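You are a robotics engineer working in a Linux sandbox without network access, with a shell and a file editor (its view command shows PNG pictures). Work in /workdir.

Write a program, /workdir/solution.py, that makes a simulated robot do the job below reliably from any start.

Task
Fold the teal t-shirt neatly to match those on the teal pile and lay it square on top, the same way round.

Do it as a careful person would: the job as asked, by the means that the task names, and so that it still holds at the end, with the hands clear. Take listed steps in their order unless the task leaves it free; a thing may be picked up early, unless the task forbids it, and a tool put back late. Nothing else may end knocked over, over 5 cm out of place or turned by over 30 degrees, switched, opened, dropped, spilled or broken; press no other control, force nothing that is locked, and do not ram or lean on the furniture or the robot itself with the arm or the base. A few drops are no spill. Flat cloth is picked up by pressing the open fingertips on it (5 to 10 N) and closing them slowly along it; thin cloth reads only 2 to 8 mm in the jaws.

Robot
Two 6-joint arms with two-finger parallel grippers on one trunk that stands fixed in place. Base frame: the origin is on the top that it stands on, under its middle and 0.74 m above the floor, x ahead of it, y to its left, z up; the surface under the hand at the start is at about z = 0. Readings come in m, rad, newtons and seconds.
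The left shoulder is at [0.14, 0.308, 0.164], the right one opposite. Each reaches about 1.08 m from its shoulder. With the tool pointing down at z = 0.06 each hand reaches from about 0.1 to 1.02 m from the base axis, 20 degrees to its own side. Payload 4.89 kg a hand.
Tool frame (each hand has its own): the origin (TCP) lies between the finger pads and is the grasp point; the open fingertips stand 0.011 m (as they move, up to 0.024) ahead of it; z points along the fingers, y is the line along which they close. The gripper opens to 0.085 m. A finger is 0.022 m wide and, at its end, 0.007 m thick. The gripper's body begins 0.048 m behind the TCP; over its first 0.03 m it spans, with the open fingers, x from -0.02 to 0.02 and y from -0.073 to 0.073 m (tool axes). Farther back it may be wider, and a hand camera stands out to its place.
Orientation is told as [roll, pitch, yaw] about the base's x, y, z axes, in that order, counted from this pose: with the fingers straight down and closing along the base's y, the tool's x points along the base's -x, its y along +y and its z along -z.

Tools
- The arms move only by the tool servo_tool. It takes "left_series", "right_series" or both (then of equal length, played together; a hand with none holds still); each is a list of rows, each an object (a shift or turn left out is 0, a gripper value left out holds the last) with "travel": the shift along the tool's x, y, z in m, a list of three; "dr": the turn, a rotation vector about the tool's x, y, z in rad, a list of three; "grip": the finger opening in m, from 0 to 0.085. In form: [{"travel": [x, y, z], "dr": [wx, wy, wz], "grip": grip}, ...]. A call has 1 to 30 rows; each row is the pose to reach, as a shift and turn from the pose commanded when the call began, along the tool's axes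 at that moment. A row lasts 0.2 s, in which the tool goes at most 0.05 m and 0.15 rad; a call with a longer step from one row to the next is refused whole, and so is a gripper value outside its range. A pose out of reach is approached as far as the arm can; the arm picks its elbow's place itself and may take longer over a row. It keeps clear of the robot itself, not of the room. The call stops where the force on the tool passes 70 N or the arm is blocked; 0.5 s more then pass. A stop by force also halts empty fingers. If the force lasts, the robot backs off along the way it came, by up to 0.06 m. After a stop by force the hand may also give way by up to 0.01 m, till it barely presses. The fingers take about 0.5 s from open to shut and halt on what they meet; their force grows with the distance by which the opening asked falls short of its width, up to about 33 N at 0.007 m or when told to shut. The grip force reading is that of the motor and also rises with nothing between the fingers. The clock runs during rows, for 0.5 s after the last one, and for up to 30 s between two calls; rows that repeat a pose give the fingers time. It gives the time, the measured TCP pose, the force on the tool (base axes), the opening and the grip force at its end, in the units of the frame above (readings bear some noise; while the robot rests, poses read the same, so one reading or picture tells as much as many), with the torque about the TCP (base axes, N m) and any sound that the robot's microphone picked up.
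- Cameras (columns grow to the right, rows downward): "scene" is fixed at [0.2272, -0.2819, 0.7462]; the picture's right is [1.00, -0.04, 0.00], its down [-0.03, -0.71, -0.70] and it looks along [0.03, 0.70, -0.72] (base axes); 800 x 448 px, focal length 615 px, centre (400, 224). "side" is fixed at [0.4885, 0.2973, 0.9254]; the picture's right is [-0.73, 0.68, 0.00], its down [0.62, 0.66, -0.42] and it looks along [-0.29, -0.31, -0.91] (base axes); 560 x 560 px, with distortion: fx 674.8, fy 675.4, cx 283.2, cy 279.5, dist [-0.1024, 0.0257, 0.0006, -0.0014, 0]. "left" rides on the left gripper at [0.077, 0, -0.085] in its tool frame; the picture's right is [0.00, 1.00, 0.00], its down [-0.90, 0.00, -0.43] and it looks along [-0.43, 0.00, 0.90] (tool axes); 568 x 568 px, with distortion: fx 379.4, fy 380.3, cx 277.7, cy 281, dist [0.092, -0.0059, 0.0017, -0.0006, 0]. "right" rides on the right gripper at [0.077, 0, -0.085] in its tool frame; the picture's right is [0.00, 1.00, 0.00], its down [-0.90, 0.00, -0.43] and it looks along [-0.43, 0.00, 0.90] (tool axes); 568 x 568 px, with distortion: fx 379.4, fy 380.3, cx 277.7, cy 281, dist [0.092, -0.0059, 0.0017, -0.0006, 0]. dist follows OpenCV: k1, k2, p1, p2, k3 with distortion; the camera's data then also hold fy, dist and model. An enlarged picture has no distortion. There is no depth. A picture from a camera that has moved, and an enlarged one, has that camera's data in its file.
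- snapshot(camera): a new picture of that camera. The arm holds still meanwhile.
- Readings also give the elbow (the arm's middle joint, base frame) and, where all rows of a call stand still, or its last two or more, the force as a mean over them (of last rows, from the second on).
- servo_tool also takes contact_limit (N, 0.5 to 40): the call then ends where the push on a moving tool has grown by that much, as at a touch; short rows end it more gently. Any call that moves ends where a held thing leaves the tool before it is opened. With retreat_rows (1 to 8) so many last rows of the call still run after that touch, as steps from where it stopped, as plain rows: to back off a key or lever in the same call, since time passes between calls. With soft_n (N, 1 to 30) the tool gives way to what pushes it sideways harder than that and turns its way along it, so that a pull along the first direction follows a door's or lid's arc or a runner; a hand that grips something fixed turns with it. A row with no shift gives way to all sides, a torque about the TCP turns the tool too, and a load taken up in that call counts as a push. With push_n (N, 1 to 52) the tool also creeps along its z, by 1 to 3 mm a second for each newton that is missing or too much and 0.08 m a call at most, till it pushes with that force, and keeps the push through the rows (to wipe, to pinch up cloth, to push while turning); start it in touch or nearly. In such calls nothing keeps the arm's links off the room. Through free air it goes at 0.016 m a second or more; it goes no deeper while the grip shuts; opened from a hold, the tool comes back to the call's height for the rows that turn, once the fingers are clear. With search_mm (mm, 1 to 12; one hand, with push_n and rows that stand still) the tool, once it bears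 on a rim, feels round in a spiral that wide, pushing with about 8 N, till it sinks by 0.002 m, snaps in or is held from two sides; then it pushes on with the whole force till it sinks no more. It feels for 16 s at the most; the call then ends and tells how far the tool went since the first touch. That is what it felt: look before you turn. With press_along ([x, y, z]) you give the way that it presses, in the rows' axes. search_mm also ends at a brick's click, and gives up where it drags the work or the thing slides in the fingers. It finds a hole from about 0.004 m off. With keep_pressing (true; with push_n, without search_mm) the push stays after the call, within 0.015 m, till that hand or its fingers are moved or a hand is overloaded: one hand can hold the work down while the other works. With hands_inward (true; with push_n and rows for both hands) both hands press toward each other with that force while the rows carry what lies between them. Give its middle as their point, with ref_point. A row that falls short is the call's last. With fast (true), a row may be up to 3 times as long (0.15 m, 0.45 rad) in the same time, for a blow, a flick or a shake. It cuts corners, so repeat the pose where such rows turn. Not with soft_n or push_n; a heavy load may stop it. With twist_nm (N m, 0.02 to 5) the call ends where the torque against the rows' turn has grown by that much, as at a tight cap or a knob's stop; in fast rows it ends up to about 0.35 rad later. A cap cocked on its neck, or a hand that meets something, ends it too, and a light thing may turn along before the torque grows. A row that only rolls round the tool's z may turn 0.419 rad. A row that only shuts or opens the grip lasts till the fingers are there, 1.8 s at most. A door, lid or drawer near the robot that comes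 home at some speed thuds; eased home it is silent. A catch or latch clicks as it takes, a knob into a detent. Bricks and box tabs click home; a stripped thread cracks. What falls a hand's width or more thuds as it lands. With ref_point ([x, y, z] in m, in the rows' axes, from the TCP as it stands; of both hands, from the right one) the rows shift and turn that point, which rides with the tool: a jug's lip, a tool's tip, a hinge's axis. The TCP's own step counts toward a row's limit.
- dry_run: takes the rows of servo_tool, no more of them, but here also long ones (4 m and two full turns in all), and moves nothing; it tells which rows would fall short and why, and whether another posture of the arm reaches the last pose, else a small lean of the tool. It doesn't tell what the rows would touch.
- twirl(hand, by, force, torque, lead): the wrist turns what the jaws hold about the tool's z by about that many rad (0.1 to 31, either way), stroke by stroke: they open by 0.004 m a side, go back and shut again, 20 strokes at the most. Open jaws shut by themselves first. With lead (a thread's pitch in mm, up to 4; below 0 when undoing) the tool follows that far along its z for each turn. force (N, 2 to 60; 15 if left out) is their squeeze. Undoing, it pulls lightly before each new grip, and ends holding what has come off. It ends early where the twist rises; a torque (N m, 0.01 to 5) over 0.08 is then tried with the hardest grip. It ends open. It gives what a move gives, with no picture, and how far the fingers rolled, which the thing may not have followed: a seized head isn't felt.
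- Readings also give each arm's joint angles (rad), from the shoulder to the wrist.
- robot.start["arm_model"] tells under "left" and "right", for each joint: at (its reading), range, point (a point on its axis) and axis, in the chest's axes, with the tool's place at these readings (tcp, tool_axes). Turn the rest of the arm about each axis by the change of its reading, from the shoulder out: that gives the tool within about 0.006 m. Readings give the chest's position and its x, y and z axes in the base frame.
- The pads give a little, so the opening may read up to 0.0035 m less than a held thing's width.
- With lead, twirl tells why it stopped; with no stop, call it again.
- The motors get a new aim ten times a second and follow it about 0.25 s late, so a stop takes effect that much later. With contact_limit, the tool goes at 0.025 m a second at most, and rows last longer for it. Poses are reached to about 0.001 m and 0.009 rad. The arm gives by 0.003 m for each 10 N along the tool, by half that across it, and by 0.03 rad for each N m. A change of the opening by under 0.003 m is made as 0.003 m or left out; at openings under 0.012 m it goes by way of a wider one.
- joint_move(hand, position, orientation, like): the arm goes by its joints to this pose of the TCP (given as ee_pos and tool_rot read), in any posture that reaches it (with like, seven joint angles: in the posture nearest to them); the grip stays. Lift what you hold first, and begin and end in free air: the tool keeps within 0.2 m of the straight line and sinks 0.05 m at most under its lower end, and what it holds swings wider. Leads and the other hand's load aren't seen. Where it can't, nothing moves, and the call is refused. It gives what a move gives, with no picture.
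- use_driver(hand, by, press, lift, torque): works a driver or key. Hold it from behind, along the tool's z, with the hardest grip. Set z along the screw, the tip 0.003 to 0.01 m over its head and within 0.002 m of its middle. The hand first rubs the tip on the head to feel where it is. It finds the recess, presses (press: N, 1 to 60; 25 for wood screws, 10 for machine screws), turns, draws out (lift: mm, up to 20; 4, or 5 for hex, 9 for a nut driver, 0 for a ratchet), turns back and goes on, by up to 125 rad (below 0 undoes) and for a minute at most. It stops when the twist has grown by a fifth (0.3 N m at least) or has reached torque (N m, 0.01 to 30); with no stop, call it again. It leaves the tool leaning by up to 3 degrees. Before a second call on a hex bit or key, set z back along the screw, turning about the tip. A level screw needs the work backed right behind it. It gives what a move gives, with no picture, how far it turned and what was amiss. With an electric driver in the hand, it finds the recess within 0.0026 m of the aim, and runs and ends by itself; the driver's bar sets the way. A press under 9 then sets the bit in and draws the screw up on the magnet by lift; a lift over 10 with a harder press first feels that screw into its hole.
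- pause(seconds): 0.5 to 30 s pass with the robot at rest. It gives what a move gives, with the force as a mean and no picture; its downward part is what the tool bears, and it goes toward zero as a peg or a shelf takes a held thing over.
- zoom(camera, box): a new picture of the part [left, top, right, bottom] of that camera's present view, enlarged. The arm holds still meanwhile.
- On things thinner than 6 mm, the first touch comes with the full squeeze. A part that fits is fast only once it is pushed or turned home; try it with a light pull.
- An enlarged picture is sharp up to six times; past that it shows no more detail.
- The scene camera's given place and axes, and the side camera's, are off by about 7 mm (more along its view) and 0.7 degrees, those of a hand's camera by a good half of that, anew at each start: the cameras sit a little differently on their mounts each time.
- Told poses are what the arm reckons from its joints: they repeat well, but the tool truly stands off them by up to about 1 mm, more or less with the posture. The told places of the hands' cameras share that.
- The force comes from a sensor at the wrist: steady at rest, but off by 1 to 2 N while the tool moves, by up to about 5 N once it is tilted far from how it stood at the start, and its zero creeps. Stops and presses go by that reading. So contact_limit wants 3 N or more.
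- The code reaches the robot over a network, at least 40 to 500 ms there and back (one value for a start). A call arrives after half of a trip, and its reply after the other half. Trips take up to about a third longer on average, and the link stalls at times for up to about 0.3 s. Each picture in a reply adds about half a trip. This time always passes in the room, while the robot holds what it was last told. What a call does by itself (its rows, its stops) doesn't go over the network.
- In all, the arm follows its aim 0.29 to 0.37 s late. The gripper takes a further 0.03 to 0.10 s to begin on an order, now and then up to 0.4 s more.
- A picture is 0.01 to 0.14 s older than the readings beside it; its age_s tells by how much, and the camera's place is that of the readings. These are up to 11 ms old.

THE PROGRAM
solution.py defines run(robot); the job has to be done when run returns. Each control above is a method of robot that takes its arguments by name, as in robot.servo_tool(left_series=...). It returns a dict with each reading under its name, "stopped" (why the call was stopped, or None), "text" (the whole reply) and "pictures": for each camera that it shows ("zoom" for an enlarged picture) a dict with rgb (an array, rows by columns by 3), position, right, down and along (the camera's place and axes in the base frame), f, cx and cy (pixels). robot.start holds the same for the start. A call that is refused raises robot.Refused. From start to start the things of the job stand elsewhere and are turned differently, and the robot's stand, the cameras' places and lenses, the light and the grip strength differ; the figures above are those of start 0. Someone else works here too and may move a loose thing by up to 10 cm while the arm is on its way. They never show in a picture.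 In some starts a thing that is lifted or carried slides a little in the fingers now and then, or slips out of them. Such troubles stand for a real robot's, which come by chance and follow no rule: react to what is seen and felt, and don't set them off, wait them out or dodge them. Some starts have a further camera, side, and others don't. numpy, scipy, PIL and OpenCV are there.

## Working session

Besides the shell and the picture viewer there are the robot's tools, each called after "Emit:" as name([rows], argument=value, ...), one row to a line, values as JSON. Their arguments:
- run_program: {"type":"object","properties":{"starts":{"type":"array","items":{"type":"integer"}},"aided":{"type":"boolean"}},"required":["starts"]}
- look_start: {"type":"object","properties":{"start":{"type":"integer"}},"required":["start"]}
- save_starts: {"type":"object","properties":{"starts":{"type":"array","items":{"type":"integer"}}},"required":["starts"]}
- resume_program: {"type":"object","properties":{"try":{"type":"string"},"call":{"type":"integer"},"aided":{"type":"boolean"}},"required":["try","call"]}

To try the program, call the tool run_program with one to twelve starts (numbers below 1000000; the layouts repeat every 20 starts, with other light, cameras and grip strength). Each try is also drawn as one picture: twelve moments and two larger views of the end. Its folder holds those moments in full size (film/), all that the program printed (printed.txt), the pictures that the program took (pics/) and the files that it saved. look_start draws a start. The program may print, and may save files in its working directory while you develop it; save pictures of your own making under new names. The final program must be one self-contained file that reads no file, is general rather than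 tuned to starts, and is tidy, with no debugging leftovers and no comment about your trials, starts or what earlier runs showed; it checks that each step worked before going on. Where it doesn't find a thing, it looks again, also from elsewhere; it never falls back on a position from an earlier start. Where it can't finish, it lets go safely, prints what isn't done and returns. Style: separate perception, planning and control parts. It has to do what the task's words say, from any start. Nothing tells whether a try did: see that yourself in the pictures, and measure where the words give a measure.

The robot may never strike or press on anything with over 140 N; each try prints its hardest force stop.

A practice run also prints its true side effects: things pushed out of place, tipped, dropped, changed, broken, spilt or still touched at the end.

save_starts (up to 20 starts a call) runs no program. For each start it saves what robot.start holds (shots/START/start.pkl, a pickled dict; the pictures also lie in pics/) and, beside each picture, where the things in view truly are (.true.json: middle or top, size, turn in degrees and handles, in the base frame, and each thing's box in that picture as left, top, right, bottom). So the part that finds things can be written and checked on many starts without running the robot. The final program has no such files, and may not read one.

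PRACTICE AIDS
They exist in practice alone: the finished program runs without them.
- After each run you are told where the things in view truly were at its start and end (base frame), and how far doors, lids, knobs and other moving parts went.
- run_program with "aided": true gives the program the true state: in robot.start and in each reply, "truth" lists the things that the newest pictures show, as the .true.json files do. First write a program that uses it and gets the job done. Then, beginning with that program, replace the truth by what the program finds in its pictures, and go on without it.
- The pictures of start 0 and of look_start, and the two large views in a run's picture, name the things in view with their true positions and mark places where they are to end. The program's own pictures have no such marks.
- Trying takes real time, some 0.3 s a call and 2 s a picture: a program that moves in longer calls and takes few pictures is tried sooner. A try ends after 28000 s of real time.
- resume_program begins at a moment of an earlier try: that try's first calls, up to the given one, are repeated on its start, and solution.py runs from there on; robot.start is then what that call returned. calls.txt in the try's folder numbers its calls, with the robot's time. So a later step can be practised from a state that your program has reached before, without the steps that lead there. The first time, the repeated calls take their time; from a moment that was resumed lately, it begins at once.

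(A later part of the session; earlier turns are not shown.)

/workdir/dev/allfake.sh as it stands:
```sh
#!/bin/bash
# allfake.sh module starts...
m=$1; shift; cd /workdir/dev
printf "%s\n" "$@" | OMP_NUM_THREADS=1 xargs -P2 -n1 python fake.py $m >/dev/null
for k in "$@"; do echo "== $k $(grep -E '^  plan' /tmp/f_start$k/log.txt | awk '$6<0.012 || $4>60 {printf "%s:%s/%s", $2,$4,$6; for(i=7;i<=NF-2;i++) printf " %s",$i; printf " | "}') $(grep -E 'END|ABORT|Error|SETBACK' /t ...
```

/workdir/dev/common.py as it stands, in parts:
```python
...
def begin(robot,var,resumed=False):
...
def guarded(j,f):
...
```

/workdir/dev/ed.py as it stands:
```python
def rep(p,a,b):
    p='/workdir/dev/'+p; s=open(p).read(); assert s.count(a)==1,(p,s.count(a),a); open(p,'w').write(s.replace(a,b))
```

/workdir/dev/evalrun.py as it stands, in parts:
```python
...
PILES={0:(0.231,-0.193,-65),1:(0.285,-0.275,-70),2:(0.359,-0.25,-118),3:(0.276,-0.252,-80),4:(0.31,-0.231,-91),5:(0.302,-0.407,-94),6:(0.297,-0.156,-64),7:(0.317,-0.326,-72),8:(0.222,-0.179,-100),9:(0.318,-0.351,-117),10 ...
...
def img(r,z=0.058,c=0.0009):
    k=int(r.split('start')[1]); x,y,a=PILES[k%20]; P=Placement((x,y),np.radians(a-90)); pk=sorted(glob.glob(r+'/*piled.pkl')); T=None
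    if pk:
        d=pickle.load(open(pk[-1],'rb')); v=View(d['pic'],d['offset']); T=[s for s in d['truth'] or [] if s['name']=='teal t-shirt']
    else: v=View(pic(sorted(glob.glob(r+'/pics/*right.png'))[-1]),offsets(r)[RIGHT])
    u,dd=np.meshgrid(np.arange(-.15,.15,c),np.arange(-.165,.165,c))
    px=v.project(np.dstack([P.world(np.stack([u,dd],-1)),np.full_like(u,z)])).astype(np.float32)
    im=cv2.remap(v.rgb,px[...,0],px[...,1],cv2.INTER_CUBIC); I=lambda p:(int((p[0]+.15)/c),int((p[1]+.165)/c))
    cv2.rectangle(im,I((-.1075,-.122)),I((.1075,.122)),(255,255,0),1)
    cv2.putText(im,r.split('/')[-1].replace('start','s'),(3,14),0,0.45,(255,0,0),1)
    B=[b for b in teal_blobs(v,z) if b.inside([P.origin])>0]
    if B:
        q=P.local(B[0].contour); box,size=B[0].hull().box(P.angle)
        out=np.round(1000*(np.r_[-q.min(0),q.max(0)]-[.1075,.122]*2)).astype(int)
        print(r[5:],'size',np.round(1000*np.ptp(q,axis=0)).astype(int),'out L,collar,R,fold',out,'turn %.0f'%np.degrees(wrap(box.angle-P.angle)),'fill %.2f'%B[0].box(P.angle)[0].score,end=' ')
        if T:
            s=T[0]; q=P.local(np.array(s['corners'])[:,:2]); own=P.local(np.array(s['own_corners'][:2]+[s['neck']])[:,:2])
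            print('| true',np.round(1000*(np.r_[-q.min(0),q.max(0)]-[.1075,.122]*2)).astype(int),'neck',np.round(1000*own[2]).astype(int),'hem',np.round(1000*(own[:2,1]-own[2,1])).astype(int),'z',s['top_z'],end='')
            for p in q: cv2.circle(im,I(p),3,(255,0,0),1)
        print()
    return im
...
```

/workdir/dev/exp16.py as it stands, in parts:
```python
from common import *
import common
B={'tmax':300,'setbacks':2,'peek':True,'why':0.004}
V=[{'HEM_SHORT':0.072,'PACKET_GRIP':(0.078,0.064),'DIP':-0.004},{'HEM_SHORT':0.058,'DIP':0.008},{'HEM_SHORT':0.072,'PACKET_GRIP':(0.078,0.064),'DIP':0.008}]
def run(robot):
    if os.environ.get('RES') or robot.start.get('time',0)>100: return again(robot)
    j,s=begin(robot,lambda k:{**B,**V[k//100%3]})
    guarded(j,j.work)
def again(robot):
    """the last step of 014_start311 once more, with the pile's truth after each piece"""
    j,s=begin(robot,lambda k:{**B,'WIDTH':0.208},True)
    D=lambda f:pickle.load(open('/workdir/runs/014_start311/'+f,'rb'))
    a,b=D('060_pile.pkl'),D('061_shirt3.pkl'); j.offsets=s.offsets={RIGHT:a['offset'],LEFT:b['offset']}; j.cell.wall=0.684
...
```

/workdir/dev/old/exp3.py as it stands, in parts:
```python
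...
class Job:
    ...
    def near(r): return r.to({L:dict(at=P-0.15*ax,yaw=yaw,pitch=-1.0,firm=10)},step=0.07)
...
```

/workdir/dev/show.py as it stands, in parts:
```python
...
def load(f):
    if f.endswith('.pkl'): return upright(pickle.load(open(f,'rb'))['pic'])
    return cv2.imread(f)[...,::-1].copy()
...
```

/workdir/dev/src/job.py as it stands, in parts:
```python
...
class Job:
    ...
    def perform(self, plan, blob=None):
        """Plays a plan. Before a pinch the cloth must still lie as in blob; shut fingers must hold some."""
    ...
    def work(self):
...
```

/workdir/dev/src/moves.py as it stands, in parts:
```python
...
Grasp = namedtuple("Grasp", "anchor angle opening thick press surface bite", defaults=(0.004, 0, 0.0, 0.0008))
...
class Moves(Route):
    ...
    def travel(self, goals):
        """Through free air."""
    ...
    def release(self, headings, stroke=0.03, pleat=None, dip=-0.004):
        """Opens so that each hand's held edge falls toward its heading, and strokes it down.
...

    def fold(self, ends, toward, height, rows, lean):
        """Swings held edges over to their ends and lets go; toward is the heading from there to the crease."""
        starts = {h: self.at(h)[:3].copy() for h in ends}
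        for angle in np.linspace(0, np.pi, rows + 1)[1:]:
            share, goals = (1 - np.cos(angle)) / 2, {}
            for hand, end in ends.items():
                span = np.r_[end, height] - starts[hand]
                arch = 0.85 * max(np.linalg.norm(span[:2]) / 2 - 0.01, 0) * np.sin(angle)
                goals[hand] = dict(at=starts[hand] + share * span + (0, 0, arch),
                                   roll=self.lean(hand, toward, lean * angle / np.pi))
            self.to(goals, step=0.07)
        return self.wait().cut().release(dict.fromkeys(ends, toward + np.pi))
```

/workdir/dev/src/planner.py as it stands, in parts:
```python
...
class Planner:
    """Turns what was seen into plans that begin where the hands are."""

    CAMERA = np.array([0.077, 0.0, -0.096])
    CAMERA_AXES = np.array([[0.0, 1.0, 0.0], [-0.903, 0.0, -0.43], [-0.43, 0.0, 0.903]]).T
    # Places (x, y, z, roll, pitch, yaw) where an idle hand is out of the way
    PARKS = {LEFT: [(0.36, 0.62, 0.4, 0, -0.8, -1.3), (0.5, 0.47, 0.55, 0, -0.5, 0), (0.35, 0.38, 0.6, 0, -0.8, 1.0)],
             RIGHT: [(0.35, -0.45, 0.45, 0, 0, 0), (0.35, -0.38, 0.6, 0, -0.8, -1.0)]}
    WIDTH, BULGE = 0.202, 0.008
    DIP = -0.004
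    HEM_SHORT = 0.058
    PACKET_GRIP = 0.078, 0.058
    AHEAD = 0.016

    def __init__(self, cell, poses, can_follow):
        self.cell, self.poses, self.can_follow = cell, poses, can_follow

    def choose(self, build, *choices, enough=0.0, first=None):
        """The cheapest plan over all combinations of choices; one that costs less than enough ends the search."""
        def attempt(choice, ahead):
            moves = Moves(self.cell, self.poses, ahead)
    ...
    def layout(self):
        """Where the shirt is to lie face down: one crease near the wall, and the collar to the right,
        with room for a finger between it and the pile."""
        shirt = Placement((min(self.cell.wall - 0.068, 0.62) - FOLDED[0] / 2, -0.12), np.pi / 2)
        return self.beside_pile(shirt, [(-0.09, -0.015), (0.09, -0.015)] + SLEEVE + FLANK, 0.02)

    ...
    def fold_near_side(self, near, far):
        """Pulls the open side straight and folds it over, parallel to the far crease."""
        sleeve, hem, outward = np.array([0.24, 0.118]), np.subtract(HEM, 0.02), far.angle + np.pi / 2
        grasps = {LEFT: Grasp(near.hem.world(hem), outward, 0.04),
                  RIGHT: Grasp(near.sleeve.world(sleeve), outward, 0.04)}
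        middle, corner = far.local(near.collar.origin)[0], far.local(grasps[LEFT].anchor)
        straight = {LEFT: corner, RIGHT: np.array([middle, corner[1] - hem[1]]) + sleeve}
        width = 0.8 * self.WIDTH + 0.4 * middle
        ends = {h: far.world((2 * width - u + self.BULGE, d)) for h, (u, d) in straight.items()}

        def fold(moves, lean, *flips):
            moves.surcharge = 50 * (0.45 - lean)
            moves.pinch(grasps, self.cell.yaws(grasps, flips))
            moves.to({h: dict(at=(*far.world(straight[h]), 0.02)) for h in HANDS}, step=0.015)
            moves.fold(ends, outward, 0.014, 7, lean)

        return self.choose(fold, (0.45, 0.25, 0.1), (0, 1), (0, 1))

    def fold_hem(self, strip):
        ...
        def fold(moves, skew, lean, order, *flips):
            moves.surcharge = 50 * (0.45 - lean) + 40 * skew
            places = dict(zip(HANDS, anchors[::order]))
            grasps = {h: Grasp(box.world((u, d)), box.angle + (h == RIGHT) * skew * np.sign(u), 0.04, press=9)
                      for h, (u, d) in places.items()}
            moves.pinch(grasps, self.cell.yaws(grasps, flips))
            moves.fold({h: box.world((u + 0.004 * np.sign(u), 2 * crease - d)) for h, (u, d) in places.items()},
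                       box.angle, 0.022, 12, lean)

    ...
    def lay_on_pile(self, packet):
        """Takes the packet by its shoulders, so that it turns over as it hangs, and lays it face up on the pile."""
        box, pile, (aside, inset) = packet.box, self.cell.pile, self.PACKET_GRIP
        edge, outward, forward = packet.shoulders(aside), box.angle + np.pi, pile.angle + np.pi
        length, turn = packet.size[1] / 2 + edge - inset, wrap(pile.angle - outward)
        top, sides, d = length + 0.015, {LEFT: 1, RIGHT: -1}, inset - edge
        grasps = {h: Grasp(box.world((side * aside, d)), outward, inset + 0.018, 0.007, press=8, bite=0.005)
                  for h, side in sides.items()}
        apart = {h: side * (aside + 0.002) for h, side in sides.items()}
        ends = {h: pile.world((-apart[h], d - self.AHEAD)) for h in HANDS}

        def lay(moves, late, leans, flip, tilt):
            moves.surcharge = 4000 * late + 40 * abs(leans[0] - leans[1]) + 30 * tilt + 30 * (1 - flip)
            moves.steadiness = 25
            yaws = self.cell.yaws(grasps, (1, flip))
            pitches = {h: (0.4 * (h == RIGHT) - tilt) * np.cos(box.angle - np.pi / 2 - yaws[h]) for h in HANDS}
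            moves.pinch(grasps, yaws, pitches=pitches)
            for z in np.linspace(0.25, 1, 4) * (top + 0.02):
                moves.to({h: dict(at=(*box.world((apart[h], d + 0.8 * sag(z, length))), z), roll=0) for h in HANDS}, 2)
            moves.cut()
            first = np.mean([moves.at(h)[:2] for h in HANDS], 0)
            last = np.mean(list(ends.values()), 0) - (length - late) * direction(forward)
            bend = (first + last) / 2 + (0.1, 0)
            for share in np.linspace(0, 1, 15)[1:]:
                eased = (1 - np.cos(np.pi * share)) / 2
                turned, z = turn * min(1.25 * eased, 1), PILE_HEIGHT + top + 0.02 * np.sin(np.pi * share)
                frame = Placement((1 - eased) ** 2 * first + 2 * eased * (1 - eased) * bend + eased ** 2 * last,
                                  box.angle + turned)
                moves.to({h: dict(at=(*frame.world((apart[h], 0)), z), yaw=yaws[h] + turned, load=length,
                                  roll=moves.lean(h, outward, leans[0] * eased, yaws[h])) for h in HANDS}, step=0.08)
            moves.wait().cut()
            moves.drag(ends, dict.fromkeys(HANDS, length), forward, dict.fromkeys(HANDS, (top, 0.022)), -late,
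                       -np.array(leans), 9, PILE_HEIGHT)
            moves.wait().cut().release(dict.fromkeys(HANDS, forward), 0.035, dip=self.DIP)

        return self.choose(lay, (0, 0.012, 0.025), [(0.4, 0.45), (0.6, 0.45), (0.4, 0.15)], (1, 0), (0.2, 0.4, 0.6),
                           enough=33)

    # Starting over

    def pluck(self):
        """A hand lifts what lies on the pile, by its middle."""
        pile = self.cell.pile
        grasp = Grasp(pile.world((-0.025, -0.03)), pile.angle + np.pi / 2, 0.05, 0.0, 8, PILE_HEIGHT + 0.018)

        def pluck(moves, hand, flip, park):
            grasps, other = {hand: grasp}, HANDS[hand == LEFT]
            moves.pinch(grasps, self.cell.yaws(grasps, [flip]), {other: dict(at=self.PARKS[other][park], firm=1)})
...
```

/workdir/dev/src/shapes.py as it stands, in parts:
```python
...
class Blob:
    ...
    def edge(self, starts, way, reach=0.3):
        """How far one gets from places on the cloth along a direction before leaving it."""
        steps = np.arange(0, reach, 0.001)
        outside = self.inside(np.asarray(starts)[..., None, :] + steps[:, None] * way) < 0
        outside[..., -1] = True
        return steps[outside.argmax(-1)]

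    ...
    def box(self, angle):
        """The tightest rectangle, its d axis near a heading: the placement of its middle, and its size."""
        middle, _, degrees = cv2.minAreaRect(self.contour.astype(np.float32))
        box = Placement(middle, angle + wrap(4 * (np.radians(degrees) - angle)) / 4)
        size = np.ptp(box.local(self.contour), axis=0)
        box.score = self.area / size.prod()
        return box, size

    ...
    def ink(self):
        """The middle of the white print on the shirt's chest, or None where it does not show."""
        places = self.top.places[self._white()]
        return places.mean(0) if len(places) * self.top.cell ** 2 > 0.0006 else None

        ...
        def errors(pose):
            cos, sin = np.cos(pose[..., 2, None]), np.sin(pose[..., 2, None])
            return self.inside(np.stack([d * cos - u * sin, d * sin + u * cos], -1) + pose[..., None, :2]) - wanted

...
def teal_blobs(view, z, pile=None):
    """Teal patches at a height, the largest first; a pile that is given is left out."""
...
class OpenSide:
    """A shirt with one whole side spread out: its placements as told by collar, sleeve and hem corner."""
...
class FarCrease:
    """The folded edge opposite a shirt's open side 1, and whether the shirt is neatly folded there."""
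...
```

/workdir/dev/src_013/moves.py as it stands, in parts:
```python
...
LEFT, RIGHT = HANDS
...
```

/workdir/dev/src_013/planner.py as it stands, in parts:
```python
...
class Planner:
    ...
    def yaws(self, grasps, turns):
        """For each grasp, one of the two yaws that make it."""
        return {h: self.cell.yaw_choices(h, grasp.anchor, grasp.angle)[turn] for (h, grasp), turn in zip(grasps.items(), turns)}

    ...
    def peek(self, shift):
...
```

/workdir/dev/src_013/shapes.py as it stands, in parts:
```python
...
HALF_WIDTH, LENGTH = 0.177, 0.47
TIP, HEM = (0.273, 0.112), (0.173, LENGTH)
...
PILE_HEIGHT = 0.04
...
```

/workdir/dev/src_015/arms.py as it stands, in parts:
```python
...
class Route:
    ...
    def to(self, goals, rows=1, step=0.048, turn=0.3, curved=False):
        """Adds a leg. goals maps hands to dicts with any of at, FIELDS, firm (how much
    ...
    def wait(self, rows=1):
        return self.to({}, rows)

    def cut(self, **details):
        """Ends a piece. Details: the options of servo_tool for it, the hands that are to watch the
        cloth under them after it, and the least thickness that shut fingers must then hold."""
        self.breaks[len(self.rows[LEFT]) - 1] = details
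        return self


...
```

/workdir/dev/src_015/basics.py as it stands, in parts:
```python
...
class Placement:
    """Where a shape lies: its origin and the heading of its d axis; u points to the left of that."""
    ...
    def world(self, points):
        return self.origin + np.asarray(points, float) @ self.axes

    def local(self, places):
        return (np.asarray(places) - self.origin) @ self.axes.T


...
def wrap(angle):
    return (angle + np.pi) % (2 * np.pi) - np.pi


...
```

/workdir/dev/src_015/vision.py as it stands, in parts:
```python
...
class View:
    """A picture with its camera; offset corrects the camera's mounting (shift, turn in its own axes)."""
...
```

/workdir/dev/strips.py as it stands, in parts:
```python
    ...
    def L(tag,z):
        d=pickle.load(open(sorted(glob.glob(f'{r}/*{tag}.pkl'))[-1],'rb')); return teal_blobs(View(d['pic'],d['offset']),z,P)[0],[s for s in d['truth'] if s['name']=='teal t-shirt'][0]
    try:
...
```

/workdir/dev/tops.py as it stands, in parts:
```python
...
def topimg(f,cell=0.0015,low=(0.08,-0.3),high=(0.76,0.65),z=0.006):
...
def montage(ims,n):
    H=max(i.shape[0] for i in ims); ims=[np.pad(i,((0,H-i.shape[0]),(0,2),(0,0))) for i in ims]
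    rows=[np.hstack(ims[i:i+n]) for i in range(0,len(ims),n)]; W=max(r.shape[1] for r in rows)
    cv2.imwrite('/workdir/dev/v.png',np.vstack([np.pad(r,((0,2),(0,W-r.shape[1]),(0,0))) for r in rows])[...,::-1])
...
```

View /workdir/dev/v.png

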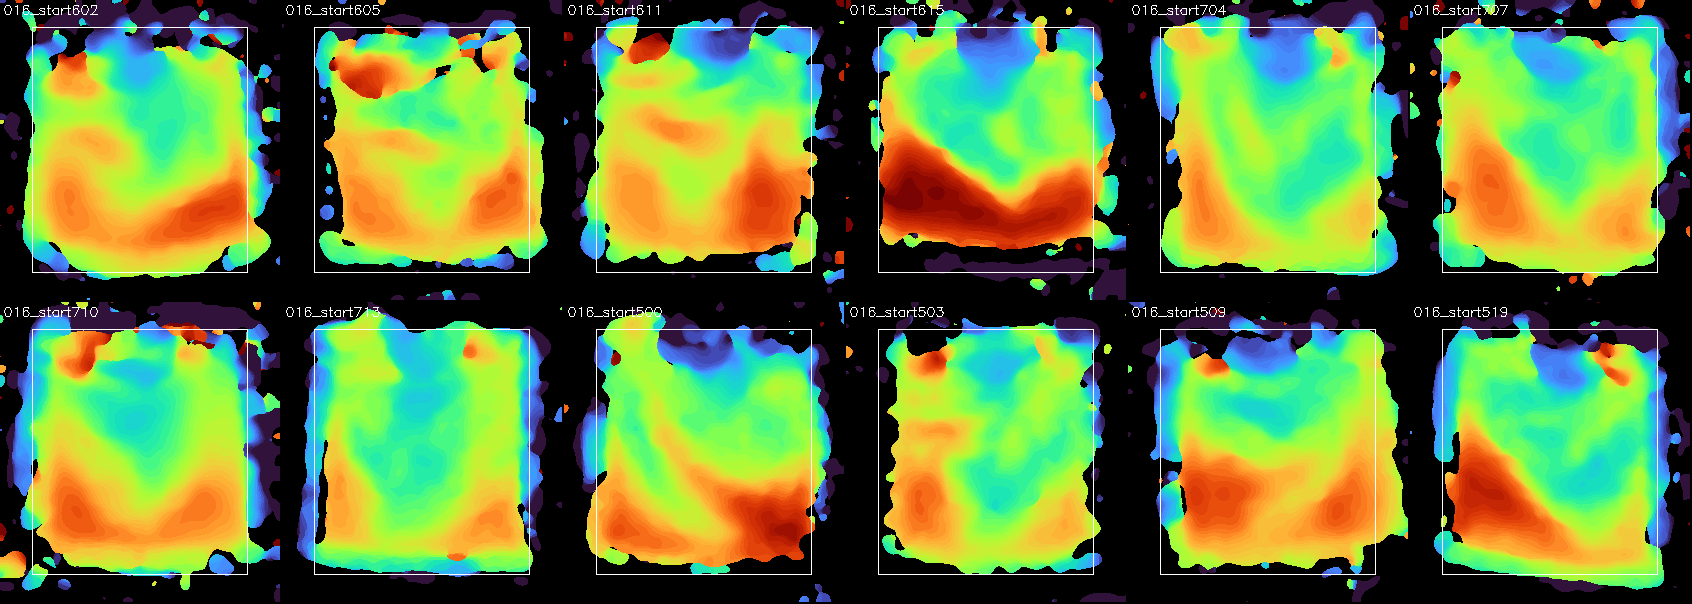

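```bash
cd /workdir; cat > dev/stages.py <<'E'
"""stages.py rundirs: diag, half, strip, packet from above"""
import sys,glob; sys.path[:0]=['/workdir/dev','/workdir/dev/src']
from tops import *
ims=[]
for r in sys.argv[1:]:
    for t,lo,hi in(('diag',(0.2,-0.26),(0.72,0.46)),('shirt1',(0.2,-0.18),(0.72,0.5)),('shirt2',(0.2,-0.18),(0.72,0.5)),('shirt3',(0.2,-0.18),(0.72,0.28))):
        f=sorted(glob.glob(f'{r}/*{t}.pkl'))
        if f: ims.append(topimg(f[-1],0.0016,lo,hi))
montage(ims,4)
E
python dev/stages.py runs/016_start500 runs/016_start602 runs/014_start305 runs/016_start519; python - <<'E'
import sys,glob,re; sys.path[:0]=['/workdir/dev','/workdir/dev/src']
from evalrun import *
R=[]
for r in glob.glob('runs/01[46]_*'):
    x,y,a=PILES[int(r.split('start')[1])%20]; P=Placement((x,y),np.radians(a-90)); p=eval(re.findall(r'# pile (.*)',open(r+'/log.txt').read())[-1])
    R.append([*1000*P.local(p[:2]),np.degrees(wrap(p[2]-P.angle))])
print(np.mean(R,0),np.std(R,0))
E
```

```text
[ 1.04886833  0.19331866 -1.18443079] [1.12016875 0.83129923 0.92870021]
```

View /workdir/dev/v.png

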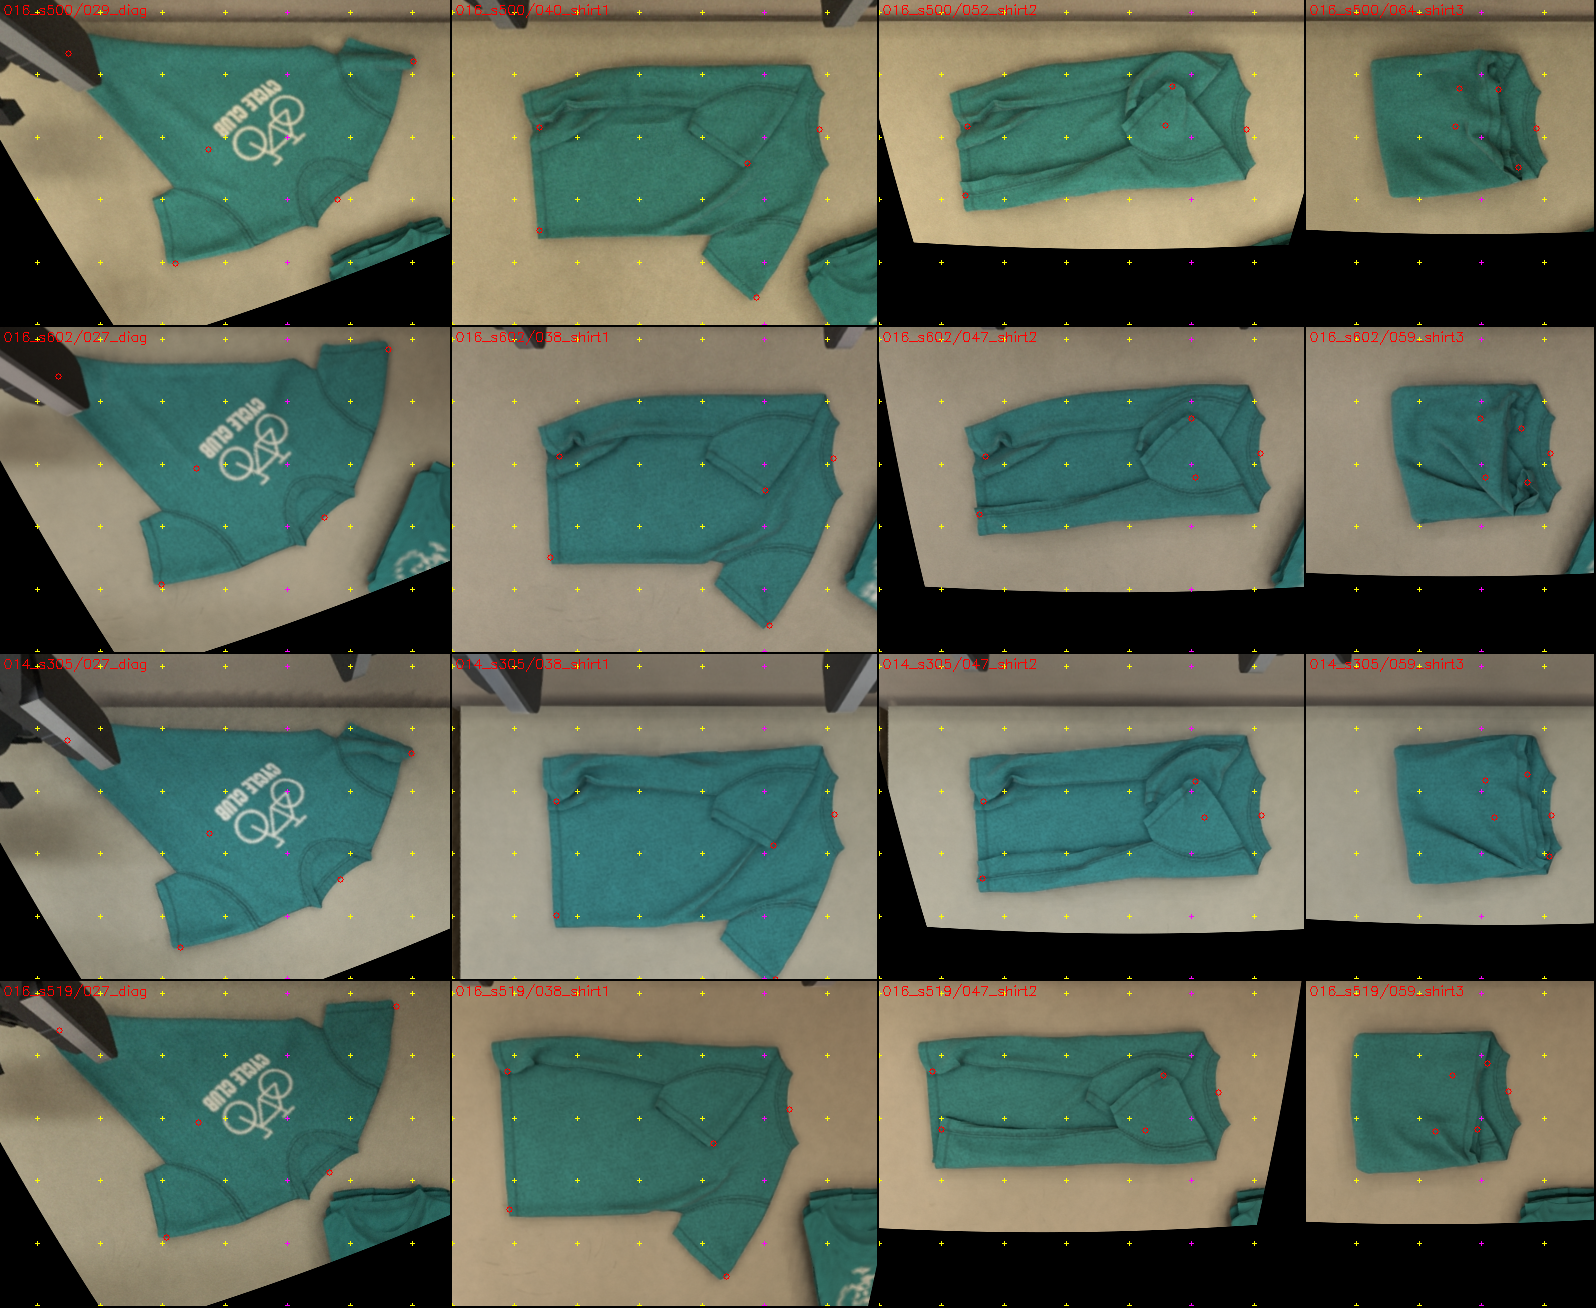

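```bash
cd /workdir; cat > dev/halves.py <<'E'
"""signed measures of each half-folded shirt"""
import sys,pickle,glob,re; sys.path[:0]=['/workdir/dev','/workdir/dev/src']
from evalrun import *
mm=lambda x:np.round(1000*np.array(x)).astype(int)
R={}
for r in sys.argv[1:]:
    x,y,a=PILES[int(r.split('start')[1])%20]; P=Placement((x,y),np.radians(a-90)); o=[]
    for n,f in enumerate(sorted(glob.glob(f'{r}/*shirt1.pkl'))):
        d=pickle.load(open(f,'rb')); b=teal_blobs(View(d['pic'],d.get('offset',np.zeros(6))),0.005,P)[0]; near=OpenSide(b,1)
        if not near.found or b.ink() is not None or not b.whole: o.append('-'); continue
        F=FarCrease(b,near); far=F.line; c,h,s=far.local(near.collar.origin),far.local(near.hem.world(HEM)),far.local(near.sleeve.world(TIP))
        e=mm([F.errors[0],c[0],h[0]-HEM[0],s[0]-TIP[0],h[1]-c[1]-LENGTH,F.errors[4],wrap(near.collar.angle-far.angle)/10]); o.append(e); R.setdefault(min(n,1),[]).append(e)
    print(r[5:],*o)
print('bend collar hem sleeve length hemskew collarturn')
for n in R: print(n,len(R[n]),np.round(np.mean(R[n],0)),np.round(np.std(R[n],0)))
E
python dev/halves.py runs/013_*; python dev/halves.py runs/014_* runs/016_*
```

```text
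013_start200 [  4 102  97  74 -26  41  -2] - [  9  60 111  64 -66  33  31]
013_start201 [  4 102 116 109  -9  26   7] - [ 8 90 84 80  7  5  3]
013_start202 [  6 104 115 103 -16  27   6] - [  6 108 127 103  -7  14   5]
013_start203
013_start205 [  6  95  99  90 -21  14   9] - [ 10 106 105  90  -8  10   0]
013_start207 [  8 104 103 105  -8  16   5] - [ 10 112 122 101  -1  10   1]
013_start208 [ 10 103 100 100 -16  13   5] - [  6 107 112 100  -2   5   2]
013_start209 [  5 110 103  70 -28  37 -10] - [ 10  88 117  45 -43  43   8]
013_start210 [  7  98 105 102  -8  21   7] - [ 10 114 114 111   8   8   2]
013_start212 [  4 102 100  94 -22  32   6] - [  9  91 120  95 -44  44  10]
013_start215 [  6  85 115  93 -19  30  10] - [ 7 93 90 78  3  7  4]
013_start216 [  6  98 111 101 -14  23  10] - [  4 101 114  85  -4  11   5]
bend collar hem sleeve length hemskew collarturn
0 11 [  6. 100. 106.  95. -17.  25.   5.] [ 2.  6.  7. 12.  7.  9.  6.]
1 11 [  8.  97. 111.  87. -14.  17.   6.] [ 2. 15. 12. 18. 24. 14.  8.]
014_start300 [  5 103 106 104  -9  19   6]
014_start303 [  7 103  90 101  -3   9   2]
014_start304 [  5  99 111 102 -16  26   7]
014_start305 [  5 102  98  98  -8   9   3]
014_start306 [ 12 105  95  99  -5  14   3]
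014_start308 [  5 106  99 102  -7  18   3]
014_start310 [ 15 112  77 103   1   6  -2]
014_start311 [  7 108 101 107 -10  11   4]
014_start312 [  5 103 108 102 -17  21   8]
014_start315 [  7 100  97  96  -8  15   3]
014_start316 [  3  96 116  99 -12  21   6]
014_start317 [  3 103 101 101 -13  18   4]
016_start500 [ 12 109  86 102  -3   8  -1]
016_start503 [  5  91 102  92 -14  25   9]
016_start509 [  9 103 104 102 -12  20   6]
016_start519 [  4  92 117  97 -24  38  10]
016_start602 [ 12 109  78 100   0  27  -3]
016_start605 [  7  95 109  98 -19  28   9]
016_start611 [  9 100  94  96  -9  14   3]
016_start615 [  7  97 110  98 -12  22   5]
016_start704 [  5  92 122  98 -20  32   9]
016_start707 [  6  92 109  96 -19  27   9]
016_start710 [  5  95 109  97 -15  24   7]
016_start713 [  6 103  97 102  -9  18   5]
bend collar hem sleeve length hemskew collarturn
0 24 [  7. 101. 102. 100. -11.  20.   5.] [ 3.  6. 11.  3.  6.  8.  3.]
```

```bash
cd /workdir; cat > dev/edges.py <<'E'
"""far and near edges of the strip in the frame of the far crease before the near fold"""
import sys,pickle,glob,re; sys.path[:0]=['/workdir/dev','/workdir/dev/src']
from evalrun import *
mm=lambda x:np.round(1000*np.array(x)).astype(int)
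R=[]
for r in sys.argv[1:]:
    x,y,a=PILES[int(r.split('start')[1])%20]; P=Placement((x,y),np.radians(a-90))
    def L(tag,z):
        d=pickle.load(open(sorted(glob.glob(f'{r}/*{tag}.pkl'))[-1],'rb')); return teal_blobs(View(d['pic'],d['offset']),z,P)[0],[s for s in d['truth'] if s['name']=='teal t-shirt'][0]
    try: a,ta=L('shirt1',0.005); b,tb=L('shirt2',0.007)
    except IndexError: continue
    F=FarCrease(a,OpenSide(a,1)).line; ds=np.array([0.05,0.15,0.3,0.44]); S=F.world(np.c_[0.1+0*ds,ds])
    e=mm([0.1-a.edge(S,-F.axes[0]),0.1-b.edge(S,-F.axes[0]),0.1+b.edge(S,F.axes[0])]); n=mm([F.local(t['neck'][:2])[0] for t in(ta,tb)])
    tip=mm(F.local(ta['own_corners'][2][:2])); R.append(np.r_[e.ravel(),n])
    print(r[5:],'far',e[0],'->',e[1],'near',e[2],'neck',n,'far sleeve',tip,'z',ta['top_z'])
print(np.round(np.mean(R,0)),np.round(np.std(R,0)))
E
python dev/edges.py runs/014_* runs/016_*
```

```text
014_start300 far [-4  1  0  8] -> [-4  1  0  8] near [208 212 215 216] neck [105 105] far sleeve [147 116] z 0.025
014_start303 far [-4  4 -5 12] -> [ 0  5 -3 13] near [207 209 212 213] neck [107 109] far sleeve [153 119] z 0.041
014_start304 far [-6  3  0 10] -> [-32 -14  -4   8] near [189 194 207 215] neck [101  74] far sleeve [146 117] z 0.025
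014_start305 far [-5  1  4 -2] -> [-22 -13  -6  -1] near [203 204 209 216] neck [106 107] far sleeve [152 109] z 0.029
014_start306 far [ 4  1 -5 18] -> [-20 -15  -9  18] near [187 197 212 220] neck [107  82] far sleeve [154 127] z 0.029
014_start308 far [ 0  1 -3  9] -> [ 1  1 -2 10] near [210 209 212 213] neck [110 111] far sleeve [154 118] z 0.032
014_start310 far [ 4  2 -7 16] -> [ 8  2 -7 16] near [207 209 210 224] neck [116 121] far sleeve [153 127] z 0.03
014_start311 far [-2 -1 -3 13] -> [ 0 -1 -5 12] near [213 210 210 216] neck [108 110] far sleeve [145 127] z 0.024
014_start312 far [-4  2 -2  7] -> [-5  0  0 11] near [207 207 209 210] neck [108 105] far sleeve [149 117] z 0.028
014_start315 far [ 0  1 -2 13] -> [-22 -13  -6  12] near [191 196 207 219] neck [100  77] far sleeve [152 123] z 0.035
014_start316 far [-6  0  0  6] -> [-2  0  2 11] near [205 205 207 203] neck [ 99 102] far sleeve [154 112] z 0.027
014_start317 far [-3  1 -1  4] -> [-17  -5  -3   4] near [200 200 208 215] neck [104  94] far sleeve [150 114] z 0.03
016_start500 far [ 6  2 -6 18] -> [-11 -18 -11  17] near [192 197 200 214] neck [111 111] far sleeve [157 132] z 0.031
016_start503 far [-5  3 -2  6] -> [-1  3 -2  8] near [205 203 205 201] neck [95 98] far sleeve [154 120] z 0.029
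016_start509 far [ 1  1 -4 12] -> [-31 -20  -7  13] near [183 192 206 217] neck [103  74] far sleeve [156 125] z 0.025
016_start519 far [-2  1 -1  7] -> [-24 -15  -5   7] near [183 188 202 212] neck [94 67] far sleeve [155 121] z 0.029
016_start602 far [ 5  1 -6 19] -> [ -9 -13  -9  20] near [197 195 199 204] neck [109 102] far sleeve [154 130] z 0.028
016_start605 far [-4  1 -3  9] -> [-2  1 -1 13] near [198 198 201 198] neck [96 98] far sleeve [153 120] z 0.03
016_start611 far [ 0  1 -5 11] -> [ 0  0 -5 11] near [199 203 204 211] neck [102 102] far sleeve [155 121] z 0.03
016_start615 far [ 0  2 -4 10] -> [-26 -16  -8  11] near [180 189 205 211] neck [99 70] far sleeve [154 117] z 0.026
016_start704 far [-4  2 -2  7] -> [-24 -14  -4   7] near [185 187 201 207] neck [92 69] far sleeve [153 117] z 0.029
016_start707 far [-4  1 -4  9] -> [-28 -13  -8  11] near [183 188 201 209] neck [93 66] far sleeve [150 117] z 0.027
016_start710 far [-4  2 -4  8] -> [-8 -2 -3 11] near [194 195 200 203] neck [ 98 100] far sleeve [152 116] z 0.028
016_start713 far [ 1  1 -3  9] -> [ 1 -2 -3  8] near [204 205 206 212] neck [103 105] far sleeve [152 131] z 0.026
[ -2.   1.  -3.  10. -12.  -7.  -5.  11. 197. 200. 206. 212. 103.  94.] [ 3.  1.  2.  5. 12.  8.  3.  4. 10.  8.  4.  6.  6. 16.]
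```

```bash
cd /workdir/dev; python - <<'E'
from ed import rep
rep('src/moves.py','def fold(self, ends, toward, height, rows, lean):','def fold(self, ends, toward, rows, lean):')
rep('src/moves.py','span = np.r_[end, height] - starts[hand]','span = end - starts[hand]')
rep('src/planner.py','''        ends = {h: far.world((2 * width - u + self.BULGE, d)) for h, (u, d) in straight.items()}
''','''        heights = {LEFT: 0.014, RIGHT: 0.025}
        ends = {h: np.r_[far.world((2 * width - u + self.BULGE, d)), heights[h]] for h, (u, d) in straight.items()}
''')
rep('src/planner.py','moves.fold(ends, outward, 0.014, 7, lean)','moves.fold(ends, outward, 7, lean)')
rep('src/planner.py','''            moves.fold({h: box.world((u + 0.004 * np.sign(u), 2 * crease - d)) for h, (u, d) in places.items()},
                       box.angle, 0.022, 12, lean)''','''            ends = {h: np.r_[box.world((u + 0.004 * np.sign(u), 2 * crease - d)), 0.022] for h, (u, d) in places.items()}
            moves.fold(ends, box.angle, 12, lean)''')
rep('src/planner.py','release(dict.fromkeys(HANDS, forward), 0.035, dip=self.DIP)','release(dict.fromkeys(HANDS, forward), self.STROKE, dip=self.DIP)')
rep('src/planner.py','    DIP = -0.004\n','    DIP, STROKE = 0.006, 0.05\n')
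rep('src/planner.py','AHEAD = 0.016','AHEAD = 0.012')
rep('src/planner.py','[(-0.09, -0.015), (0.09, -0.015)]','[(-0.1, -0.025), (0.1, -0.025)]')
rep('src/planner.py','pile.world((-apart[h], d - self.AHEAD))','pile.world((-apart[h] - 0.003, d - self.AHEAD))')
rep('src/planner.py','''    # Starting over
''','''    def pat(self, side, wipe=0.0):
        """A hand pats down one corner of the laid shirt's folded end."""
        pile = self.cell.pile

        def pat(moves, hand, turn, flip, park):
            grasp, other = Grasp(pile.world((0.06 * side, 0.075)), pile.angle + turn, 0.05), HANDS[hand == LEFT]
            yaw = self.cell.yaws({hand: grasp}, [flip])[hand]
            moves.surcharge = 10 * (turn == 0)
            moves.travel({hand: dict(at=(*grasp.anchor, PILE_HEIGHT + 0.09, 0, 0, yaw, grasp.opening), firm=2),
                          other: dict(at=self.PARKS[other][park], firm=1)})
            moves.to({hand: dict(z=PILE_HEIGHT + 0.04)}).to({hand: dict(z=PILE_HEIGHT + 0.011)}, rows=3).wait()
            moves.to({hand: dict(at=grasp.anchor + wipe * pile.axes[1])}, rows=2).cut()
            moves.to({hand: dict(z=PILE_HEIGHT + 0.09)}, rows=3)

        return self.choose(pat, HANDS[::-1], (np.pi / 2, 0), (0, 1), (1, 0), enough=20)

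    # Starting over
''')
open('exp18.py','w').write('''from common import *
B={'tmax':400,'setbacks':2,'peek':False,'why':0.004}
V=[{'HEM_SHORT':0.058,'PACKET_GRIP':(0.078,0.058),'STROKE':0.06},{'HEM_SHORT':0.052,'PACKET_GRIP':(0.078,0.048)},{'HEM_SHORT':0.056,'PACKET_GRIP':(0.085,0.052)}]
def run(robot):
    j,s=begin(robot,lambda k:{**B,**V[k//100%3]})
    def f():
        j.work(); peek(j)
        for wipe in (0,0.015):
            for side in(1,-1): j.perform(j.planner.pat(side,wipe))
            peek(j)
    guarded(j,f)
''')
E
printf "import sys\nsys.path.insert(0,'/workdir/dev')\nfrom exp18 import run\n" > ../solution.py; WHY=2 ./allfake.sh exp18 3 4 11 15 10 5 8 17| cut -c1-400; grep -h "plan pat" /tmp/f_start{3,4,11,15,10,5,8,17}/log.txt | awk 'NR%4==1||NR%4==2'
```

```text
== 3 fold_hem:175/0.005 (0.8,0.2,-1,0,0) l0.0..0.0 r-0.3..-0.5 |  END stage 4 t 162.4 setbacks 0 
== 4  END stage 4 t 149.4 setbacks 0 
== 11  END stage 4 t 152.6 setbacks 0 
== 15 pat:46/0.008 ('left',1.5707963267948966,0,1) |  END stage 4 t 156.0 setbacks 0 
== 10 fold_hem:206/0.002 (0.8,0.2,-1,0,0) l0.1..0.0 r-0.2..-0.5 |  END stage 4 t 149.4 setbacks 0 
== 5 fold_hem:82/0.014 (0.8,0.45,-1,0,0) l0.0..-0.1 r-0.3..-0.8 | lay_on_pile:81/0.012 (0,(0.4,0.45),1,0.6) l-0.6..-0.6 r-0.1..-0.5 |  END stage 4 t 166.8 setbacks 0 
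== 8 lay_on_pile:74/0.012 (0,(0.4,0.45),1,0.4) l-0.4..-0.4 r-0.1..-0.1 |  END stage 4 t 148.8 setbacks 0 
== 17  END stage 4 t 157.2 setbacks 0 
  plan pat cost 17 margin 0.018 ('right',1.5707963267948966,1,1) cpu 22.2
  plan pat cost 11 margin 0.018 ('right',1.5707963267948966,0,1) cpu 22.2
  plan pat cost 12 margin 0.019 ('right',1.5707963267948966,1,1) cpu 21.6
  plan pat cost 11 margin 0.018 ('right',1.5707963267948966,0,1) cpu 21.6
  plan pat cost 19 margin 0.018 ('right',1.5707963267948966,1,1) cpu 22.6
  plan pat cost 11 margin 0.018 ('right',1.5707963267948966,0,1) cpu 22.7
  plan pat cost 33 margin 0.015 ('left',1.5707963267948966,0,1) cpu 17.2
  plan pat cost 14 margin 0.018 ('right',1.5707963267948966,1,1) cpu 17.3
  plan pat cost 12 margin 0.018 ('right',1.5707963267948966,0,1) cpu 22.9
  plan pat cost 8 margin 0.018 ('right',1.5707963267948966,0,1) cpu 23.0
  plan pat cost 16 margin 0.019 ('right',1.5707963267948966,0,1) cpu 23.8
  plan pat cost 12 margin 0.018 ('left',1.5707963267948966,0,1) cpu 24.3
  plan pat cost 21 margin 0.018 ('right',0,0,1) cpu 23.0
  plan pat cost 9 margin 0.018 ('right',1.5707963267948966,0,1) cpu 23.0
  plan pat cost 11 margin 0.018 ('right',1.5707963267948966,0,1) cpu 21.1
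  plan pat cost 8 margin 0.018 ('right',1.5707963267948966,0,1) cpu 21.1
```

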